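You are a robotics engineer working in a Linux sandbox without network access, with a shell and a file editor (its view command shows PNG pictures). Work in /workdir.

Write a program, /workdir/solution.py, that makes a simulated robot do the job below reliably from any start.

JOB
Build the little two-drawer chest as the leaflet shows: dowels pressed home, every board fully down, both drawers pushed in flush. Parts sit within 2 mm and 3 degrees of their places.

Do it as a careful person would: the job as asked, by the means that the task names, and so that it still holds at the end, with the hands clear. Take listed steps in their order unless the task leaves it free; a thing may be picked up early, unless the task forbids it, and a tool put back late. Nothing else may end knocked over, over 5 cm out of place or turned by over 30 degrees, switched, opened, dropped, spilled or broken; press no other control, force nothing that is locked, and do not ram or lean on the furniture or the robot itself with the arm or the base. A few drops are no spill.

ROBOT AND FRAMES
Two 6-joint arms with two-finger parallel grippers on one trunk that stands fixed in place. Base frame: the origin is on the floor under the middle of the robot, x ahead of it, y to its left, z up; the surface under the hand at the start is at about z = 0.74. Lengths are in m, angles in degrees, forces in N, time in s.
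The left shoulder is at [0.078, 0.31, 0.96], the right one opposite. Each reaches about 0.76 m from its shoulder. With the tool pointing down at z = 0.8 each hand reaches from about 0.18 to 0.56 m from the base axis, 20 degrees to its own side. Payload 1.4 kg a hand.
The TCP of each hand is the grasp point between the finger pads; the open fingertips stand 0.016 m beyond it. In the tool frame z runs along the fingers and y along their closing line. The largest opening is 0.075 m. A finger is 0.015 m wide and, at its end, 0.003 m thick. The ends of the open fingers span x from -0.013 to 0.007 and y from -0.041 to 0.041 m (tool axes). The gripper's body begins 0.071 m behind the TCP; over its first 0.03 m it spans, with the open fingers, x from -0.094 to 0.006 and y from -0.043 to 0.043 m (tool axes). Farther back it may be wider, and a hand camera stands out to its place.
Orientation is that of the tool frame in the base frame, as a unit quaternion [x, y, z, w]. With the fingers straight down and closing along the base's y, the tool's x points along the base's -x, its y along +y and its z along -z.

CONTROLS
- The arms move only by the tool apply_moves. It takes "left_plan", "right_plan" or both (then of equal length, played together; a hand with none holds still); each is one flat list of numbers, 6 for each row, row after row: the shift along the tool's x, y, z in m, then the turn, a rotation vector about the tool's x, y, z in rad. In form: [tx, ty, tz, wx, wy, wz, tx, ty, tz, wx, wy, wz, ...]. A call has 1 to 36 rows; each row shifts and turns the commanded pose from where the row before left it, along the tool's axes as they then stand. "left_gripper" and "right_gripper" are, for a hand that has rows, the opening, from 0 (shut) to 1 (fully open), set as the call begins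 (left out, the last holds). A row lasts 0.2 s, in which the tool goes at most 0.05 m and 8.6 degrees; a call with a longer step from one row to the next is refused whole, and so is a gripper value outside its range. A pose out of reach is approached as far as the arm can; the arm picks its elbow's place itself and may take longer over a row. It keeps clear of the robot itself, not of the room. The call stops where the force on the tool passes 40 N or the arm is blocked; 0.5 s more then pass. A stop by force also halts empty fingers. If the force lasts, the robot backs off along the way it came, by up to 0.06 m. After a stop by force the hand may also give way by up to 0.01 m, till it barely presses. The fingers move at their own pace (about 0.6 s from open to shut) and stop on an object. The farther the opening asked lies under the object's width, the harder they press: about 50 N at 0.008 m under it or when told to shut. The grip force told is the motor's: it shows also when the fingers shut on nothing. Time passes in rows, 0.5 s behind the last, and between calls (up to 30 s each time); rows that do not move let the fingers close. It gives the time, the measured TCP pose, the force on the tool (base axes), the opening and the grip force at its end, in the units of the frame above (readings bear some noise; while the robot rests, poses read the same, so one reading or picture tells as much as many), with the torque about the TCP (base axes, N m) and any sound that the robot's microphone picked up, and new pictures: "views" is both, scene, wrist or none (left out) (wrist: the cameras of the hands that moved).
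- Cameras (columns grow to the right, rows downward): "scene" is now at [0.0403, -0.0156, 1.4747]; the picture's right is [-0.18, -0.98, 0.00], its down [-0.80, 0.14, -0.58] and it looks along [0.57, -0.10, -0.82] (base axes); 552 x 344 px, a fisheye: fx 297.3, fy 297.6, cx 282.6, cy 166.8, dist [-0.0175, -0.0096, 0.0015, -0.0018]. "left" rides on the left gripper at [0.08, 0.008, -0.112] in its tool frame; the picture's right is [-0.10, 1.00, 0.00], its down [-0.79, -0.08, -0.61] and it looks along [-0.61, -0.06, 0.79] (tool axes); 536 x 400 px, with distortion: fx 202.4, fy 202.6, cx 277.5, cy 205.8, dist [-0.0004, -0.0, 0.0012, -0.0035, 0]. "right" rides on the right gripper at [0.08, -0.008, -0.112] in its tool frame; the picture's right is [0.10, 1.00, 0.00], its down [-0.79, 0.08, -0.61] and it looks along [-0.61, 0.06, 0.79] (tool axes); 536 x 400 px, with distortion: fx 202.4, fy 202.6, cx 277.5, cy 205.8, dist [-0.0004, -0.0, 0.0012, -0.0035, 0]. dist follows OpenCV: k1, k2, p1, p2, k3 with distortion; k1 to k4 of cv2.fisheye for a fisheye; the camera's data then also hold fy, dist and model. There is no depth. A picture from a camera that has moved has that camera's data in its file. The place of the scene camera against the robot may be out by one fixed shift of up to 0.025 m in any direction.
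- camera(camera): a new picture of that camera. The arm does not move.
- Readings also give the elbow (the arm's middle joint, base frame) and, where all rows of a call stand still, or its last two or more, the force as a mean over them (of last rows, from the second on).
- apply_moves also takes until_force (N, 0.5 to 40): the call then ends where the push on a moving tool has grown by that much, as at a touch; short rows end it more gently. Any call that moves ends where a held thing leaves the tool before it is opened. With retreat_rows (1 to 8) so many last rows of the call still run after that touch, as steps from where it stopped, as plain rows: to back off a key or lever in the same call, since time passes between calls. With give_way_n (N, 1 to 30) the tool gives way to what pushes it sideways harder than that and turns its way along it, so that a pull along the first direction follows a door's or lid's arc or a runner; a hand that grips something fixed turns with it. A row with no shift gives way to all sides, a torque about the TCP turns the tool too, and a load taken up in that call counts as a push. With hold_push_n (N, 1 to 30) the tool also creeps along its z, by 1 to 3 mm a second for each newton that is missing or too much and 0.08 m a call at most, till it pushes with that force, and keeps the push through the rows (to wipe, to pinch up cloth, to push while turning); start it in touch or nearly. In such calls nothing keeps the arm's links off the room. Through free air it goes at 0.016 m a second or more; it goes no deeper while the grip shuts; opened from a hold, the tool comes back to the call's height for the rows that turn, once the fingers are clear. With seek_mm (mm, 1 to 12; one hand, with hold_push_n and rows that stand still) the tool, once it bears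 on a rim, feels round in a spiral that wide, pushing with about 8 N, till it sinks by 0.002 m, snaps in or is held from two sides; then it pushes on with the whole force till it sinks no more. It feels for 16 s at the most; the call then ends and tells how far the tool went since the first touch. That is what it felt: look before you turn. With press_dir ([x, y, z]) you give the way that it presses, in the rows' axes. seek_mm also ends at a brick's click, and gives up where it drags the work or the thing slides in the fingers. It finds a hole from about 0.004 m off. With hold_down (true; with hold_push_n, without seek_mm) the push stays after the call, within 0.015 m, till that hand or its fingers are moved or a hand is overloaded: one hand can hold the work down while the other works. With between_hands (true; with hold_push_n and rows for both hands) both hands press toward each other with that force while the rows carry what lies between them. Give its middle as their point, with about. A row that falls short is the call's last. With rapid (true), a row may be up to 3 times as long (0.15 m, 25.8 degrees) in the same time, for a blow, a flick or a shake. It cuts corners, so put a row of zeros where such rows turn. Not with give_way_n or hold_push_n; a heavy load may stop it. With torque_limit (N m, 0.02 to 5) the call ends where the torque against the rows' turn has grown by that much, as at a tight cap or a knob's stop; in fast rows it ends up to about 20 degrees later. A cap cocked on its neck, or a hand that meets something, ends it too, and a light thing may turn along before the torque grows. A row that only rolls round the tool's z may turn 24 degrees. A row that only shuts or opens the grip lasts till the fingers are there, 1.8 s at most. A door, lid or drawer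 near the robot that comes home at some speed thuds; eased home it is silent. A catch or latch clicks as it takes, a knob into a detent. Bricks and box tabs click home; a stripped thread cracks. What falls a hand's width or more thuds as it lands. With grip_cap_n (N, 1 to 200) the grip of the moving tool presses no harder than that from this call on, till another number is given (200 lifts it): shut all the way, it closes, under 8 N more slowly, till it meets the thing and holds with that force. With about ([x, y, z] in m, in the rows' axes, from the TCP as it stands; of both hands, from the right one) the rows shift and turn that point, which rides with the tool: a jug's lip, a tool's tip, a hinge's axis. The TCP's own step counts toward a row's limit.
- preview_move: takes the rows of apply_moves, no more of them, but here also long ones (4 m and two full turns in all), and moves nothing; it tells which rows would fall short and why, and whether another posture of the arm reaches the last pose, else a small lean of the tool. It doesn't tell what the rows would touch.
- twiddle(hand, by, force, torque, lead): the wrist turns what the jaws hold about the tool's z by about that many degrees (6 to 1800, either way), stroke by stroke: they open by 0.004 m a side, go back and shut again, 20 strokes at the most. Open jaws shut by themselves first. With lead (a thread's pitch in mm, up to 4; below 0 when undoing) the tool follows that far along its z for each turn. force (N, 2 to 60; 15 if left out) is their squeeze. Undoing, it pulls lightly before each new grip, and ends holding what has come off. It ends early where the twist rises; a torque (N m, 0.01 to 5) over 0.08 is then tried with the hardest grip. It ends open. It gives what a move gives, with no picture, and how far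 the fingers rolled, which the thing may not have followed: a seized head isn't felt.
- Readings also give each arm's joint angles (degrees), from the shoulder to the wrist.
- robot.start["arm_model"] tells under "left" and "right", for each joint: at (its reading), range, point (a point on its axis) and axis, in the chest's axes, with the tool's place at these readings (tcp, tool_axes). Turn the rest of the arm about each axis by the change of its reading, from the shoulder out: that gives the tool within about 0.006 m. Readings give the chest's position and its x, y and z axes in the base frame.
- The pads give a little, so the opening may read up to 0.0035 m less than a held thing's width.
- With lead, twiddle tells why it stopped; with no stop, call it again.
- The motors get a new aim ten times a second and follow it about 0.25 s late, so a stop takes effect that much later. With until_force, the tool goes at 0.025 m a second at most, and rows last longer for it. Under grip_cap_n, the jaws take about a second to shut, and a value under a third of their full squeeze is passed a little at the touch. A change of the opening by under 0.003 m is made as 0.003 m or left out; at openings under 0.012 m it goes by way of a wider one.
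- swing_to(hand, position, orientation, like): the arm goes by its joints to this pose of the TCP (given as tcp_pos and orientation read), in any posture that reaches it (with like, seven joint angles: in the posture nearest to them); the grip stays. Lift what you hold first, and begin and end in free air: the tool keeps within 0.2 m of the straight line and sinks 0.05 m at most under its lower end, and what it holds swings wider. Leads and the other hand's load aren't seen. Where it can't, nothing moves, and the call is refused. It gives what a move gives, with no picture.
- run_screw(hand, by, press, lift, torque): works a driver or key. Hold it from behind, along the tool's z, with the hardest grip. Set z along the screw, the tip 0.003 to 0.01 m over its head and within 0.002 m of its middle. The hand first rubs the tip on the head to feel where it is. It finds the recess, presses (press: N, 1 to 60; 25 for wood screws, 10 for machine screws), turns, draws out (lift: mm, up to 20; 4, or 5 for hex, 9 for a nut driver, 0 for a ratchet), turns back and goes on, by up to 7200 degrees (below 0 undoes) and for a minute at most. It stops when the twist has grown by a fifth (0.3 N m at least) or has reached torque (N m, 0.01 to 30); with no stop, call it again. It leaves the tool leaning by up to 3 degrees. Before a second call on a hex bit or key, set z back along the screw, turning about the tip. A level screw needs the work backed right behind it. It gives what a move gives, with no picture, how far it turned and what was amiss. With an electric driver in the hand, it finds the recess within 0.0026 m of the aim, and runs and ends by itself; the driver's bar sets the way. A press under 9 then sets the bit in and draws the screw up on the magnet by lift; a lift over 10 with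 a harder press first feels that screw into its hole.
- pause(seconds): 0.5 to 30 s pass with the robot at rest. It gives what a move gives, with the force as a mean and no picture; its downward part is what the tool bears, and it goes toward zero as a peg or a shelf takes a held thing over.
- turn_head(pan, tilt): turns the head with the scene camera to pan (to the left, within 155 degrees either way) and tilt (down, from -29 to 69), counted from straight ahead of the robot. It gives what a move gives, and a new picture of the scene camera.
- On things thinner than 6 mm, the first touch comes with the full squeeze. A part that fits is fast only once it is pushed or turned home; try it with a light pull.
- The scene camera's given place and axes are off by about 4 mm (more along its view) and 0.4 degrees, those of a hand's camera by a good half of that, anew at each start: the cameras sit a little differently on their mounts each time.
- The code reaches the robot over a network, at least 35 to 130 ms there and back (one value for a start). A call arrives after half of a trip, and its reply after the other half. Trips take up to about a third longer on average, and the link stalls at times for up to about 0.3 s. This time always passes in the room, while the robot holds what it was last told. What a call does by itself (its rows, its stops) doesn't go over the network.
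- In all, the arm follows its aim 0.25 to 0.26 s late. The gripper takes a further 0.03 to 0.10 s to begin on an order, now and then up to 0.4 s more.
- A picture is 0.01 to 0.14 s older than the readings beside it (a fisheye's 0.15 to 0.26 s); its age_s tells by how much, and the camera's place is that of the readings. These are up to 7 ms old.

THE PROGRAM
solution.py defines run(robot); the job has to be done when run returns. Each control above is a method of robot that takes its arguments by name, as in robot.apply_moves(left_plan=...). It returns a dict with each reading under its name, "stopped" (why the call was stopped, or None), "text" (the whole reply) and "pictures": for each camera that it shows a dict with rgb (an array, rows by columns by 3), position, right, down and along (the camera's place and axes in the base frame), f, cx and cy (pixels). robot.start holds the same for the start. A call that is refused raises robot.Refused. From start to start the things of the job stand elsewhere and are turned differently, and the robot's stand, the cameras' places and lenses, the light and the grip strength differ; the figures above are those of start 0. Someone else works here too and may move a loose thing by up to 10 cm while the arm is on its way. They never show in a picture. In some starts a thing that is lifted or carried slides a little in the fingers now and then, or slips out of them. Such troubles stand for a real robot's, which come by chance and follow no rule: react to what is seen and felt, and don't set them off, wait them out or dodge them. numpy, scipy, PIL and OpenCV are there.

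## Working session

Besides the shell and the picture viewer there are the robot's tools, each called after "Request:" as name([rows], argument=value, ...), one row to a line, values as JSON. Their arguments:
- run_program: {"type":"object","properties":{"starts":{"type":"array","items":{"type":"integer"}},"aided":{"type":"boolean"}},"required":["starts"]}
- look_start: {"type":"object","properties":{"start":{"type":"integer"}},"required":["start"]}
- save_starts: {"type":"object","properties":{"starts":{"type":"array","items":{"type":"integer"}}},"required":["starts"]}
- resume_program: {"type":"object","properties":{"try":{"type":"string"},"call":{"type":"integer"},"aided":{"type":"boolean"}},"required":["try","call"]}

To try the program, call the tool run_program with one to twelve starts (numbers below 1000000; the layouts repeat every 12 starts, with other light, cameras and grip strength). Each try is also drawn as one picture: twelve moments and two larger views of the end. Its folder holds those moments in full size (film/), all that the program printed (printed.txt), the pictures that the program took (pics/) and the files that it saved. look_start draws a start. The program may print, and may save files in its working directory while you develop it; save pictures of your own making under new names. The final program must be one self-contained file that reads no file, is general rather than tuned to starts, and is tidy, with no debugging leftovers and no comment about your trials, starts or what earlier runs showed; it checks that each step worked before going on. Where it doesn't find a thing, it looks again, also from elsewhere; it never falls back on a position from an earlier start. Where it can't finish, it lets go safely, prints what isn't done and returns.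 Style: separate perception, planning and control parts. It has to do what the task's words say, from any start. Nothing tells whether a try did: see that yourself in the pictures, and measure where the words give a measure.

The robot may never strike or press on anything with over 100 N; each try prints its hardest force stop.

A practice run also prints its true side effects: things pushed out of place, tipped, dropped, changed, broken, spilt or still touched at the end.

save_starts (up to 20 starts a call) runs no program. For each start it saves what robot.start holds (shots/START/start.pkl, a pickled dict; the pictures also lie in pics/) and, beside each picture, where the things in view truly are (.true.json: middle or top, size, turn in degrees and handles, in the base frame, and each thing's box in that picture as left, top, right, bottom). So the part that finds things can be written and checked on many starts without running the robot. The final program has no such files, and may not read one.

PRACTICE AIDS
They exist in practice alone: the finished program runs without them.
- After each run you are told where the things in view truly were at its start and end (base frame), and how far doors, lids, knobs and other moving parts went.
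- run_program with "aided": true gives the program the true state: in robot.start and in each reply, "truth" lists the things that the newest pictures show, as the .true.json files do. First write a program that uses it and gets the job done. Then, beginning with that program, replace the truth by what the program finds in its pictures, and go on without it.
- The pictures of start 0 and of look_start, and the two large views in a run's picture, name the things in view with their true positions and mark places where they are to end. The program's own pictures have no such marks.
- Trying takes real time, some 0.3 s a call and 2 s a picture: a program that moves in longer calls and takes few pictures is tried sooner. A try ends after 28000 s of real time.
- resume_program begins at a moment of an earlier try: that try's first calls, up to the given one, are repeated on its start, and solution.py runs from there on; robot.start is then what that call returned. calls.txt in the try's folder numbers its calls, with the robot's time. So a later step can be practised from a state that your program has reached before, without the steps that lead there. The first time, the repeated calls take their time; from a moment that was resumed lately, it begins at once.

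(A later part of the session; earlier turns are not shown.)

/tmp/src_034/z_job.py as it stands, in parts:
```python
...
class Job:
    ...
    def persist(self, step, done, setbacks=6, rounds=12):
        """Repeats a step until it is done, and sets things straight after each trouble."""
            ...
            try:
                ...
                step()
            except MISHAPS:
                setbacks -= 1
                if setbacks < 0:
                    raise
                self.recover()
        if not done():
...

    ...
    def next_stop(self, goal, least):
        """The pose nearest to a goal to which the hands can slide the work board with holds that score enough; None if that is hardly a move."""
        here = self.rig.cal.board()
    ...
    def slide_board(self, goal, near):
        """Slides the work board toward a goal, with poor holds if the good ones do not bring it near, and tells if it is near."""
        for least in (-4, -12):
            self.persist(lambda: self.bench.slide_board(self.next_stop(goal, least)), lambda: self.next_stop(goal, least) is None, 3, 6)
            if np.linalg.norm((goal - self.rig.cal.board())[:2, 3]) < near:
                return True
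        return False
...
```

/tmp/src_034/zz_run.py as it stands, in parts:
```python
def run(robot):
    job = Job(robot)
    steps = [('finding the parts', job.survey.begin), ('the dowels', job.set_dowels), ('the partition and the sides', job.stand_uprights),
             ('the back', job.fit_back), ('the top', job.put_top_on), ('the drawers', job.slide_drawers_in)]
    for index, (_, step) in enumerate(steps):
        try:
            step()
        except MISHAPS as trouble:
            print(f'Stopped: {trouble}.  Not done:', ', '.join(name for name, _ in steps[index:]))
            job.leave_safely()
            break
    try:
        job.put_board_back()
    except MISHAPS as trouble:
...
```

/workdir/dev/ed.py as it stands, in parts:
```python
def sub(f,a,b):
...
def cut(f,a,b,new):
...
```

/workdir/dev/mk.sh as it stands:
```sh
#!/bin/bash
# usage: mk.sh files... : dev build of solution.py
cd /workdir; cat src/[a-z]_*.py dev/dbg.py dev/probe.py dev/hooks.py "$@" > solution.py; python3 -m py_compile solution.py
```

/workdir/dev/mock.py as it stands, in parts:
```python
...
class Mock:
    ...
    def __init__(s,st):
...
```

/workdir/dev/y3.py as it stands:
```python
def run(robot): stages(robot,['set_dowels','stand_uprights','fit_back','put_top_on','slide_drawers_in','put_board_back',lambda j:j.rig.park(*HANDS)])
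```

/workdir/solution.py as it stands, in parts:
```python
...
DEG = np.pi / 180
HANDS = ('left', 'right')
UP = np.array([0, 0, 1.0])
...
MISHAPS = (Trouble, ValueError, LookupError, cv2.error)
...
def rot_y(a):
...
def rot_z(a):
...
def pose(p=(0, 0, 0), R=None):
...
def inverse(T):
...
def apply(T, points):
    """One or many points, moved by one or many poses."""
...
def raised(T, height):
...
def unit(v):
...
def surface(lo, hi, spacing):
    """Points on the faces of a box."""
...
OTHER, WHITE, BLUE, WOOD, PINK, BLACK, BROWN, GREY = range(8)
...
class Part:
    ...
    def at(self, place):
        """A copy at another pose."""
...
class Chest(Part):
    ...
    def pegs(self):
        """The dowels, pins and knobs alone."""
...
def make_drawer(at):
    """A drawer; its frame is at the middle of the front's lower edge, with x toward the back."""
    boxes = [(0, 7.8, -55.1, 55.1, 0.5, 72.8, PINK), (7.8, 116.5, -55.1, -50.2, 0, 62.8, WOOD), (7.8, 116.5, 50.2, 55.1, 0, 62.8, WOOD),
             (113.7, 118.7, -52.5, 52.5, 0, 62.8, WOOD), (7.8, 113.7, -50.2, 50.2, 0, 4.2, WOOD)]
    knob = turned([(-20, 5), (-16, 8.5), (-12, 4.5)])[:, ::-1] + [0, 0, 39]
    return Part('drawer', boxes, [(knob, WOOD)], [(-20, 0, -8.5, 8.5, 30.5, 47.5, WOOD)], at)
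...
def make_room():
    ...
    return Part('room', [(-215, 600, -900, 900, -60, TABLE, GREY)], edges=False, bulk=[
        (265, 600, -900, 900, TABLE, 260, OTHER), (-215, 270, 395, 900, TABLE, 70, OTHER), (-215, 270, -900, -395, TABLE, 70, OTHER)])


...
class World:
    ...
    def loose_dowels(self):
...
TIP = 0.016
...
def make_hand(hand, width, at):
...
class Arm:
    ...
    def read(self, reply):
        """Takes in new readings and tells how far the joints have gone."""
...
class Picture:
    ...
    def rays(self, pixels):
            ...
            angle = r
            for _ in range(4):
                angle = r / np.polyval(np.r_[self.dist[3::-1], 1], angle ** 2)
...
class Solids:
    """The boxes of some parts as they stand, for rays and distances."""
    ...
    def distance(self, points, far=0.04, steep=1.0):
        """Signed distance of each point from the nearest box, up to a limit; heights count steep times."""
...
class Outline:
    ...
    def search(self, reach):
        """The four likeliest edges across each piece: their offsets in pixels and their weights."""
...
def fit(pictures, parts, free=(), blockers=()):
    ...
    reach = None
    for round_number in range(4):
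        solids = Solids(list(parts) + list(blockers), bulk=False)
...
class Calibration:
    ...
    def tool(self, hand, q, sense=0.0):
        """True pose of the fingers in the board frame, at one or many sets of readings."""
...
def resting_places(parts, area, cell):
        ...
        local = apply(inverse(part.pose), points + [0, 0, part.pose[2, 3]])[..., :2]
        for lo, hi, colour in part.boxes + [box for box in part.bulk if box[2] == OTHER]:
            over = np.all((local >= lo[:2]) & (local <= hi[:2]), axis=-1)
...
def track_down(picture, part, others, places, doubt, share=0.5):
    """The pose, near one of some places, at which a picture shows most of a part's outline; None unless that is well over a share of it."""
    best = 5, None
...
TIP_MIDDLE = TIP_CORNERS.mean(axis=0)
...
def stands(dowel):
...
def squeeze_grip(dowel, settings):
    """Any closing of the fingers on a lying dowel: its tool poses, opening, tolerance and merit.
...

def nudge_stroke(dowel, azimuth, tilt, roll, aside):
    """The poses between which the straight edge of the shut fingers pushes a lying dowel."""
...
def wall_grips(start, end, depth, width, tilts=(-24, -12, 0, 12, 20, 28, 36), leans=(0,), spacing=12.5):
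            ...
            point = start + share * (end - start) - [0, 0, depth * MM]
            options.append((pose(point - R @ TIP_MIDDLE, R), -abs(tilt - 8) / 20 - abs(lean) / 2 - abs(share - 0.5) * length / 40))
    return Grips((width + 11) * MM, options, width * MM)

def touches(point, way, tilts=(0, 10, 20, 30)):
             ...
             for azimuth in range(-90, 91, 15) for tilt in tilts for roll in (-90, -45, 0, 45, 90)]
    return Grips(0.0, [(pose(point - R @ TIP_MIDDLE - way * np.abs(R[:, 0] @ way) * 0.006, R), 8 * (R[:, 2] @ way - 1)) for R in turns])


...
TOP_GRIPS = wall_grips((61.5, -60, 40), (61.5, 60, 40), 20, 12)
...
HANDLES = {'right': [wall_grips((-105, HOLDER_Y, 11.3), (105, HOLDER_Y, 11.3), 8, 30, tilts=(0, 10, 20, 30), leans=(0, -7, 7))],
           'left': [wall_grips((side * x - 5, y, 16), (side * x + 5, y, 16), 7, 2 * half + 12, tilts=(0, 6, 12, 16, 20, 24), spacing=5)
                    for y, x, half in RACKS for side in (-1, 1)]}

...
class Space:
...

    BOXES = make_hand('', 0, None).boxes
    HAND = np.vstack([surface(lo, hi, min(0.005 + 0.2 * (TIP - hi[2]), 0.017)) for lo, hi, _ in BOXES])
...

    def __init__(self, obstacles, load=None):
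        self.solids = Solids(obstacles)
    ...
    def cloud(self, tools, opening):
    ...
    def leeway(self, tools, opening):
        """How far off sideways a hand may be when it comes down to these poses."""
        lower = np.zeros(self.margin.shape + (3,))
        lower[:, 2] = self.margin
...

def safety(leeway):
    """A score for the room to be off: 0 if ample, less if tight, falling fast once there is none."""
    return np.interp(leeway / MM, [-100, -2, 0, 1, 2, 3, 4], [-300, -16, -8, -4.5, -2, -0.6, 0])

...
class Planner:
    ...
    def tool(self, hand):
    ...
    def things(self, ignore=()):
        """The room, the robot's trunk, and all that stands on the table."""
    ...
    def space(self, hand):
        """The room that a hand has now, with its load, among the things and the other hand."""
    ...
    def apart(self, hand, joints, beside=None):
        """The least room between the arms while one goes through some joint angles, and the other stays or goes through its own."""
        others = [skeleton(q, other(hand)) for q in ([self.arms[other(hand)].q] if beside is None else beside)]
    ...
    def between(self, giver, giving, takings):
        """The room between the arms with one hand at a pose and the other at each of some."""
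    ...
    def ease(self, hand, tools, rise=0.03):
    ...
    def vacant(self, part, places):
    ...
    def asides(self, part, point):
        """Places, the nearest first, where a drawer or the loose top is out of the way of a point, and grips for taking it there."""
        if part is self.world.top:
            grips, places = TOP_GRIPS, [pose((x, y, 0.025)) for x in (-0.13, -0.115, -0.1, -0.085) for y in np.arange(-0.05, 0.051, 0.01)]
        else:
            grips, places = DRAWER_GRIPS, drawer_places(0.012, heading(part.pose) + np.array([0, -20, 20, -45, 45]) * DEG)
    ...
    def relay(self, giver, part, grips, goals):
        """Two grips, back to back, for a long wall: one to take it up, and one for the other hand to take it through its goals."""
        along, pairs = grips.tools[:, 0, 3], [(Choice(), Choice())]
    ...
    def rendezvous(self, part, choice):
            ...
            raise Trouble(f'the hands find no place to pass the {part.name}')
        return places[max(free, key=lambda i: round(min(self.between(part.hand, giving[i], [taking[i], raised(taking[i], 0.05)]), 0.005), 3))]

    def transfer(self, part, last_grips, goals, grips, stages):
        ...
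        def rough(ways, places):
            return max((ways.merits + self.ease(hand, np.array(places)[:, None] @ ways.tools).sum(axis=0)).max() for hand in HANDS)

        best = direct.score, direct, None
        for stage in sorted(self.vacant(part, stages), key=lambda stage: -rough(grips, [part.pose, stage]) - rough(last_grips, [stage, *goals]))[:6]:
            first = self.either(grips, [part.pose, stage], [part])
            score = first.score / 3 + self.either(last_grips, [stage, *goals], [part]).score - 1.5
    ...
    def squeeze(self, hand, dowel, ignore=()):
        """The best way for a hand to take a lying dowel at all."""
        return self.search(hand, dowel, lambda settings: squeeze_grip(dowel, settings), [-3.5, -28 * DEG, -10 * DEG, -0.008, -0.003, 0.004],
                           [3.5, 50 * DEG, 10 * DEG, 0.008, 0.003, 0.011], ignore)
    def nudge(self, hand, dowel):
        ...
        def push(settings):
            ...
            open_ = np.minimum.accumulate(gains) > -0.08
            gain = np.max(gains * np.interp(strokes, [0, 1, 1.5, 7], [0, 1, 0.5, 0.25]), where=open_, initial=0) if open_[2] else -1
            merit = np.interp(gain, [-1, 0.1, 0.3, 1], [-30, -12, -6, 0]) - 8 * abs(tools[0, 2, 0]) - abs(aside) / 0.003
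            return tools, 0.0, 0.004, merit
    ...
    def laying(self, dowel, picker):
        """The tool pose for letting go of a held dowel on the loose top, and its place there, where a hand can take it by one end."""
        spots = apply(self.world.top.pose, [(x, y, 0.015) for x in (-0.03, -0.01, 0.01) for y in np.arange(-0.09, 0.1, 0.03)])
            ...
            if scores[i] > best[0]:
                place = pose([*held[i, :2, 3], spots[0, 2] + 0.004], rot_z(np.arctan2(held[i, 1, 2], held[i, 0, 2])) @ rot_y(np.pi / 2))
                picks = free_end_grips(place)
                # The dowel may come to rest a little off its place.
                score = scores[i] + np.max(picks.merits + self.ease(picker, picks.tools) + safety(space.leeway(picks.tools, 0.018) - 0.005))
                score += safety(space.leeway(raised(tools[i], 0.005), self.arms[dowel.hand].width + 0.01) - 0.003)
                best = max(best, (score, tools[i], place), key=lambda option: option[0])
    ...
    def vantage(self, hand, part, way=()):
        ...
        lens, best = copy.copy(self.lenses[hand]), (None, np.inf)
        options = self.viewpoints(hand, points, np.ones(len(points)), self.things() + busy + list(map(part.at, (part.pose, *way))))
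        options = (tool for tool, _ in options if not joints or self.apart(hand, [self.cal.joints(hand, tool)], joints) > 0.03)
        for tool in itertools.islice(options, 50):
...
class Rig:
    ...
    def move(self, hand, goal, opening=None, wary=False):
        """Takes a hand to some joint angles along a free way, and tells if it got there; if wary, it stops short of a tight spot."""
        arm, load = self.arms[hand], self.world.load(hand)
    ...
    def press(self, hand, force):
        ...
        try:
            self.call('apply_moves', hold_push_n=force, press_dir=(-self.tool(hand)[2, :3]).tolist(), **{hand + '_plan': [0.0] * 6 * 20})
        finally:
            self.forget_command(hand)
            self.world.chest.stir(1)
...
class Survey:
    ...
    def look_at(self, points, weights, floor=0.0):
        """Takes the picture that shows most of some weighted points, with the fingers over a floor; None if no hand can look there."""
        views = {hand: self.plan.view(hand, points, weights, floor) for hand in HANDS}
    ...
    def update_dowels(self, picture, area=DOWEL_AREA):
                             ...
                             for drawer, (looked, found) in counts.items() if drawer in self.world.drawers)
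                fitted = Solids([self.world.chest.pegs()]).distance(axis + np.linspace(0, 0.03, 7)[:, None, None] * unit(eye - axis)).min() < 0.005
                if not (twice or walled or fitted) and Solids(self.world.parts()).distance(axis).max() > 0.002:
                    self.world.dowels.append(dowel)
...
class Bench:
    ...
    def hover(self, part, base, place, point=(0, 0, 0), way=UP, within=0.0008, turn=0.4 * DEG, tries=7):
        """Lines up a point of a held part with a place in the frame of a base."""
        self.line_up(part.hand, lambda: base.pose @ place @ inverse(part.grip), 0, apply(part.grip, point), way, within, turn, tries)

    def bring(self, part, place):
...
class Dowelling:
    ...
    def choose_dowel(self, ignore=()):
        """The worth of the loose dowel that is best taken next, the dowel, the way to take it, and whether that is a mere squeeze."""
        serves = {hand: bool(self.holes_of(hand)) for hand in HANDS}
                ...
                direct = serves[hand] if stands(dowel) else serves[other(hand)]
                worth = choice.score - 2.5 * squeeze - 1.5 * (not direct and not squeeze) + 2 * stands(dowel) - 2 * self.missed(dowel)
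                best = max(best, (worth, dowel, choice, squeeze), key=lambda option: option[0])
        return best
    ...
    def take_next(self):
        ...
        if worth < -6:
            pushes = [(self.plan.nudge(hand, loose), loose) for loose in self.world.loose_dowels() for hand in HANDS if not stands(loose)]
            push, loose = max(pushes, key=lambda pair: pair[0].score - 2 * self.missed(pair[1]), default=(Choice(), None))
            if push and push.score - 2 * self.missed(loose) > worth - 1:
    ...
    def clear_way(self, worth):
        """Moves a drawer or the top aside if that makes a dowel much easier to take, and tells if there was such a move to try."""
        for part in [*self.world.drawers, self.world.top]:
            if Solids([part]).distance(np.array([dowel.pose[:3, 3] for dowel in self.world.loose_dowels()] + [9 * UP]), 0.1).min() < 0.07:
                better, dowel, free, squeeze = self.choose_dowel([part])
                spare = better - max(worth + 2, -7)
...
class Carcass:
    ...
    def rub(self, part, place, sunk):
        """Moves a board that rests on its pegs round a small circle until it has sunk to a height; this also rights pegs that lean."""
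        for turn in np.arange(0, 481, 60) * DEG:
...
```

```bash
cd /workdir; cat > /tmp/e.py <<'EOF'
exec(open('/workdir/dev/ed.py').read()); Z='src/z_job.py'; ZZ='src/zz_run.py'
sub(B,"""PINK), (7.8, 116.5, -55.1, -50.2, 0, 62.8, WOOD), (7.8, 116.5, 50.2, 55.1, 0, 62.8, WOOD),
""","""PINK),
             (7.8, 116.5, -55.1, -50.2, 0, 62.8, WOOD), (7.8, 116.5, 50.2, 55.1, 0, 62.8, WOOD),
""")
sub(B,"TABLE, 260, OTHER), (-215","TABLE, 260, OTHER),\n        (-215")
sub(F,'''"""The pose, near one of some places, at which a picture shows most of a part's outline; None unless that is well over a share of it."""''',
 '''"""The pose near one of some places at which a picture shows most of a part's outline, well over a share of it; or None."""''')
sub(F,"for lo, hi, colour in part.boxes + [box","for lo, hi, _ in part.boxes + [box")
sub(D,"for round_number in range(4)","for _ in range(4)")
sub(G,"""            options.append((pose(point - R @ TIP_MIDDLE, R), -abs(tilt - 8) / 20 - abs(lean) / 2 - abs(share - 0.5) * length / 40))
""","""            merit = -abs(tilt - 8) / 20 - abs(lean) / 2 - abs(share - 0.5) * length / 40
            options.append((pose(point - R @ TIP_MIDDLE, R), merit))
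""")
sub(G,"8 * (R[:, 2] @ way - 1)) for R in turns])","8 * (R[:, 2] @ way - 1))\n                       for R in turns])")
sub(G,"2 * half + 12, tilts=(0, 6, 12, 16, 20, 24), spacing=5)","2 * half + 12,\n                               tilts=(0, 6, 12, 16, 20, 24), spacing=5)")
cut(H,"    BOXES = make_hand","    def __init__(self, obstacles, load","""    PATCHES = [surface(lo, hi, min(0.005 + 0.2 * (TIP - hi[2]), 0.017)) for lo, hi, _ in make_hand('', 0, None).boxes]
    HAND = np.vstack(PATCHES)
    # How each of these points moves as the hand opens.
    OPENS = np.vstack([np.tile([0, np.sign(patch[:, 1].min() + patch[:, 1].max()) / 2, 0], (len(patch), 1)) for patch in PATCHES])

""")
cut(H,"        lower = np.zeros(self.margin.shape","\n\ndef safety","""        clouds = [self.cloud(raised(tools, up), opening) - self.margin[:, None] * UP for up in (0, 0.025)]
        return np.min([(self.solids.distance(cloud, 0.01, 8) - self.margin / 2).min(axis=-1) for cloud in clouds], axis=0)
""")
sub(H,"while one goes through some joint angles, and the other stays or goes through its own.","while one goes through some joint angles, and the other stays or does so too.")
sub(H,"Places, the nearest first, where a drawer or the loose top is out of the way of a point, and grips for taking it there.","Places, the nearest first, where a drawer or the loose top is out of a point's way, and grips to take it there.")
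sub(H,"""            grips, places = TOP_GRIPS, [pose((x, y, 0.025)) for x in (-0.13, -0.115, -0.1, -0.085) for y in np.arange(-0.05, 0.051, 0.01)]
""","""            grips = TOP_GRIPS
            places = [pose((x, y, 0.025)) for x in (-0.13, -0.115, -0.1, -0.085) for y in np.arange(-0.05, 0.051, 0.01)]
""")
sub(H,"one to take it up, and one for the other hand to take it through its goals.","one to take it up, one for the other hand to take it through its goals.")
sub(H,"""        return places[max(free, key=lambda i: round(min(self.between(part.hand, giving[i], [taking[i], raised(taking[i], 0.05)]), 0.005), 3))]
""","""        gaps = [self.between(part.hand, giving[i], [taking[i], raised(taking[i], 0.05)]) for i in free]
        return places[free[np.argmax(np.minimum(gaps, 0.005).round(3))]]
""")
sub(H,"""            return max((ways.merits + self.ease(hand, np.array(places)[:, None] @ ways.tools).sum(axis=0)).max() for hand in HANDS)

        best = direct.score, direct, None
        for stage in sorted(self.vacant(part, stages), key=lambda stage: -rough(grips, [part.pose, stage]) - rough(last_grips, [stage, *goals]))[:6]:
""","""            tools = np.array(places)[:, None] @ ways.tools
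            return max((ways.merits + self.ease(hand, tools).sum(axis=0)).max() for hand in HANDS)

        def promise(stage):
            return rough(grips, [part.pose, stage]) + rough(last_grips, [stage, *goals])

        best = direct.score, direct, None
        for stage in sorted(self.vacant(part, stages), key=promise, reverse=True)[:6]:
""")
cut(H,"        return self.search(hand, dowel, lambda settings: squeeze_grip","    def nudge","""        low, high = [-3.5, -28 * DEG, -10 * DEG, -0.008, -0.003, 0.004], [3.5, 50 * DEG, 10 * DEG, 0.008, 0.003, 0.011]
        return self.search(hand, dowel, lambda settings: squeeze_grip(dowel, settings), low, high, ignore)

""")
sub(H,"""            gain = np.max(gains * np.interp(strokes, [0, 1, 1.5, 7], [0, 1, 0.5, 0.25]), where=open_, initial=0) if open_[2] else -1
""","""            weights = np.interp(strokes, [0, 1, 1.5, 7], [0, 1, 0.5, 0.25])
            gain = np.max(gains * weights, where=open_, initial=0) if open_[2] else -1
""")
sub(H,"The tool pose for letting go of a held dowel on the loose top, and its place there, where a hand can take it by one end.","The tool pose for laying a held dowel on the loose top, and its place there, where a hand can take it by one end.")
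sub(H,"""                place = pose([*held[i, :2, 3], spots[0, 2] + 0.004], rot_z(np.arctan2(held[i, 1, 2], held[i, 0, 2])) @ rot_y(np.pi / 2))
""","""                R = rot_z(np.arctan2(held[i, 1, 2], held[i, 0, 2])) @ rot_y(np.pi / 2)
                place = pose([*held[i, :2, 3], spots[0, 2] + 0.004], R)
""")
sub(H,"""                score = scores[i] + np.max(picks.merits + self.ease(picker, picks.tools) + safety(space.leeway(picks.tools, 0.018) - 0.005))
""","""                leeways = space.leeway(picks.tools, picks.opening) - 0.005
                score = scores[i] + np.max(picks.merits + self.ease(picker, picks.tools) + safety(leeways))
""")
sub(H,"""        options = self.viewpoints(hand, points, np.ones(len(points)), self.things() + busy + list(map(part.at, (part.pose, *way))))
""","""        obstacles = self.things() + busy + [part.at(place) for place in (part.pose, *way)]
        options = self.viewpoints(hand, points, np.ones(len(points)), obstacles)
""")
sub(I,"along a free way, and tells if it got there; if wary, it stops short of a tight spot.","by a free way, and tells if it got there; if wary, it stops before a tight spot.")
sub(I,"""        try:
            self.call('apply_moves', hold_push_n=force, press_dir=(-self.tool(hand)[2, :3]).tolist(), **{hand + '_plan': [0.0] * 6 * 20})
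""","""        rows = {hand + '_plan': [0.0] * 6 * 20}
        try:
            self.call('apply_moves', hold_push_n=force, press_dir=(-self.tool(hand)[2, :3]).tolist(), **rows)
""")
sub(J,"with the fingers over a floor; None if no hand can look there.","with the fingers over a floor; None if no hand can.")
sub(J,"""                fitted = Solids([self.world.chest.pegs()]).distance(axis + np.linspace(0, 0.03, 7)[:, None, None] * unit(eye - axis)).min() < 0.005
""","""                before = axis + np.linspace(0, 0.03, 7)[:, None, None] * unit(eye - axis)
                fitted = Solids([self.world.chest.pegs()]).distance(before).min() < 0.005
""")
sub(K,"""        self.line_up(part.hand, lambda: base.pose @ place @ inverse(part.grip), 0, apply(part.grip, point), way, within, turn, tries)
""","""        point = apply(part.grip, point)
        self.line_up(part.hand, lambda: base.pose @ place @ inverse(part.grip), 0, point, way, within, turn, tries)
""")
sub(L,"The worth of the loose dowel that is best taken next, the dowel, the way to take it, and whether that is a mere squeeze.","The worth of the loose dowel that is best taken next, the dowel, the way to take it, and if that is a mere squeeze.")
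sub(L,"""                worth = choice.score - 2.5 * squeeze - 1.5 * (not direct and not squeeze) + 2 * stands(dowel) - 2 * self.missed(dowel)
""","""                detour = 2.5 if squeeze else 0 if direct else 1.5
                worth = choice.score - detour + 2 * stands(dowel) - 2 * self.missed(dowel)
""")
sub(L,"for loose in self.world.loose_dowels() for hand in HANDS if not stands(loose)]","\n                      for loose in self.world.loose_dowels() for hand in HANDS if not stands(loose)]")
sub(L,"loose) \n","loose)\n")
sub(L,"and tells if there was such a move to try.","and tells if there was such a move.")
sub(L,"""            if Solids([part]).distance(np.array([dowel.pose[:3, 3] for dowel in self.world.loose_dowels()] + [9 * UP]), 0.1).min() < 0.07:
""","""            if any(Solids([part]).distance(dowel.pose[None, :3, 3], 0.1)[0] < 0.07 for dowel in self.world.loose_dowels()):
""")
sub(M,"until it has sunk to a height; this also rights pegs that lean.","until it has sunk to a height; this rights pegs that lean.")
sub(Z,"The pose nearest to a goal to which the hands can slide the work board with holds that score enough; None if that is hardly a move.","The pose nearest to a goal to which holds that score enough can slide the work board; None if that is hardly a move.")
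sub(Z,"""            self.persist(lambda: self.bench.slide_board(self.next_stop(goal, least)), lambda: self.next_stop(goal, least) is None, 3, 6)
""","""            self.persist(lambda: self.bench.slide_board(self.next_stop(goal, least)),
                         lambda: self.next_stop(goal, least) is None, 3, 6)
""")
sub(Z,"""            except MISHAPS:
                setbacks -= 1
                if setbacks < 0:
                    raise
""","""            except MISHAPS as trouble:
                setbacks -= 1
                if setbacks < 0:
                    raise
                print('Trying again:', str(trouble).split(';')[0])
""")
cut(ZZ,"    steps = [","    for index","""    steps = [('finding the parts', job.survey.begin), ('the dowels', job.set_dowels),
             ('the partition and the sides', job.stand_uprights), ('the back', job.fit_back),
             ('the top', job.put_top_on), ('the drawers', job.slide_drawers_in)]
""")
EOF
python3 /tmp/e.py; awk 'length($0)>130 {print FILENAME":"FNR": "length($0)}' src/*.py; cat src/*.py > solution.py; sed -n 1,200p dev/mock.py | tail -40
```

```text
                if h+'_gripper' in k: s.w[h]=k[h+'_gripper']*0.075 or s.shut
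        s.t+=0.2*len(rows)+0.6; return {**s.reply(),**out}
    def swing_to(s,**k): s.t+=0.8; return s.reply()
    def pause(s,seconds): s.t+=seconds; return s.reply()
def m_begin(sv):
    r=P.robot; w=sv.world; sv.cal.set_board(r.B,0,0)
    sv.rig.follow({h:np.linspace(sv.rig.arms[h].q,parked(h),8)[1:] for h in HANDS},0.04)
    for t in r.T:
        if 'drawer' in t['name']: w.drawers.append(make_drawer(inverse(r.B)@pose([*t['centre'][:2],0.749],rot_z((t['yaw']+90)*DEG))@pose([-0.0495,0,0])))
def m_find(sv,*a,**k):
    r=P.robot
    for t in r.T:
        if 'dowel' in t['name'] and not t.get('given'):
            t['given']=1; T=pose(t['centre'],rot_z((t['yaw']+90)*DEG)@rot_y(np.pi/2*(t['tilt']>45))); table=t['foot_top_z'][0]<0.747
            T[2,3]=0.744 if table else 0.753 if t['tilt']>45 else T[2,3]
            sv.world.dowels.append(make_dowel(inverse(sv.cal.board() if table else r.B)@T))
def m_look(rig,*hands):
    rig.hold_still(*hands); return [None],rig.world.parts()
def m_grip(b,hand,*widths): 
    P.robot.shut=widths[0]-0.001
    if len(widths)==2 and abs(P.robot.dowel.pose[:3,2]@b.rig.tool(hand)[:3,1])>0.9: P.robot.shut=0.028
wrap(Dowelling,'clamp',before=lambda s,h,d:setattr(P.robot,'dowel',d))
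def m_nudged(dw,r,d,push):
    d.pose=shifted(d.pose,0.55*(push.end-push.tool)[:3,3]); say('stroke',mm((push.end-push.tool)[:3,3]),'tilt',round(np.arccos(-push.tool[2,2])/DEG),(dw.plan.cal.joints(push.hand,push.tool)/DEG).round())
    if d not in dw.world.dowels: dw.world.dowels.append(d)
wrap(Dowelling,'nudge',m_nudged); wrap(Carcass,'mount',before=lambda s,p,g,pegs:setattr(P.robot,'sink',pegs-0.008))
wrap(Carcass,'thread',before=lambda s,*a:setattr(P.robot,'sink',0.008))
wrap(Carcass,'misfit',before=lambda s,p,g,*a:setattr(p,'pose',s.chest.pose@g))
wrap(Dowelling,'bear_down',lambda s,r,d,st,f:setattr(s.rig,'snaps',s.rig.snaps+((st-s.rig.tool(d.hand))[2,3]>0.005)))
after_look=lambda *a:None
_course=Rig.course; Rig.course=lambda s,h,g,force=0,**k:_course(s,h,g,**k)
Survey.begin=m_begin; Survey.find_dowels=m_find; Survey.update_dowels=lambda *a:None; Rig.look=m_look; wrap(Bench,'grip',before=m_grip)
if os.path.exists('/workdir/dev/mock2.py'): exec(open('/workdir/dev/mock2.py').read())
keep=lambda *a:None; true_board=lambda:P.robot.B
for st in map(int,sys.argv[1:]):
    sys.stdout.flush()
    if os.fork()==0:
        os.makedirs(f'/tmp/mock{st}',exist_ok=True); os.chdir(f'/tmp/mock{st}'); os.system('rm -f log.txt'); print('layout',st,end=': ')
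        run(Mock(st)); sys.stdout.flush(); os._exit(0)
    os.wait()
```

```bash
cd /workdir; dev/mk.sh dev/y3.py; (timeout 570 python3 dev/mock.py 6 0 4 > /tmp/m1.txt 2>&1 & timeout 570 python3 dev/mock.py 11 5 9 > /tmp/m2.txt 2>&1; wait); cat /tmp/m1.txt /tmp/m2.txt | cut -c1-250; grep -c "TROUBLE\|Traceback" /tmp/mock{6,0,4,11,5,9}/log.txt; grep -h "TROUBLE\|Error" /tmp/mock{6,0,4,11,5,9}/log.txt | cut -c1-150; cat src/*.py > solution.py; python3 -c "import solution; print('ok')"; cp solution.py tmp/v1.py
```

```text
layout 6: set_dowels 736 1229; stand_uprights 943 1585; fit_back 1029 1739; put_top_on 1080 1822; slide_drawers_in 1265 2133; put_board_back 1306 2203; <lambda> 1308 2211; calls 1308 t 2211.4000000000083 cpu 72
layout 0: set_dowels 765 1281; stand_uprights 952 1588; fit_back 1012 1699; put_top_on 1067 1797; slide_drawers_in 1257 2132; put_board_back 1298 2197; <lambda> 1300 2206; calls 1300 t 2206.200000000006 cpu 78
layout 4: set_dowels 718 1226; stand_uprights 902 1533; fit_back 967 1648; put_top_on 1019 1739; slide_drawers_in 1242 2112; put_board_back 1274 2166; <lambda> 1276 2175; calls 1276 t 2174.60000000001 cpu 65
layout 11: set_dowels 684 1204; stand_uprights 903 1567; fit_back 987 1718; put_top_on 1039 1811; slide_drawers_in 1217 2123; put_board_back 1249 2178; <lambda> 1251 2187; calls 1251 t 2186.8000000000084 cpu 62
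layout 5: set_dowels 633 1089; stand_uprights 815 1402; fit_back 878 1516; put_top_on 929 1601; slide_drawers_in 1122 1944; put_board_back 1157 2002; <lambda> 1159 2011; calls 1159 t 2011.2000000000037 cpu 57
layout 9: set_dowels 660 1111; stand_uprights 862 1447; fit_back 925 1563; put_top_on 980 1656; slide_drawers_in 1192 2021; put_board_back 1228 2081; <lambda> 1230 2090; calls 1230 t 2090.200000000005 cpu 59
/tmp/mock6/log.txt:0
/tmp/mock0/log.txt:0
/tmp/mock4/log.txt:0
/tmp/mock11/log.txt:0
/tmp/mock5/log.txt:0
/tmp/mock9/log.txt:0
ok
```

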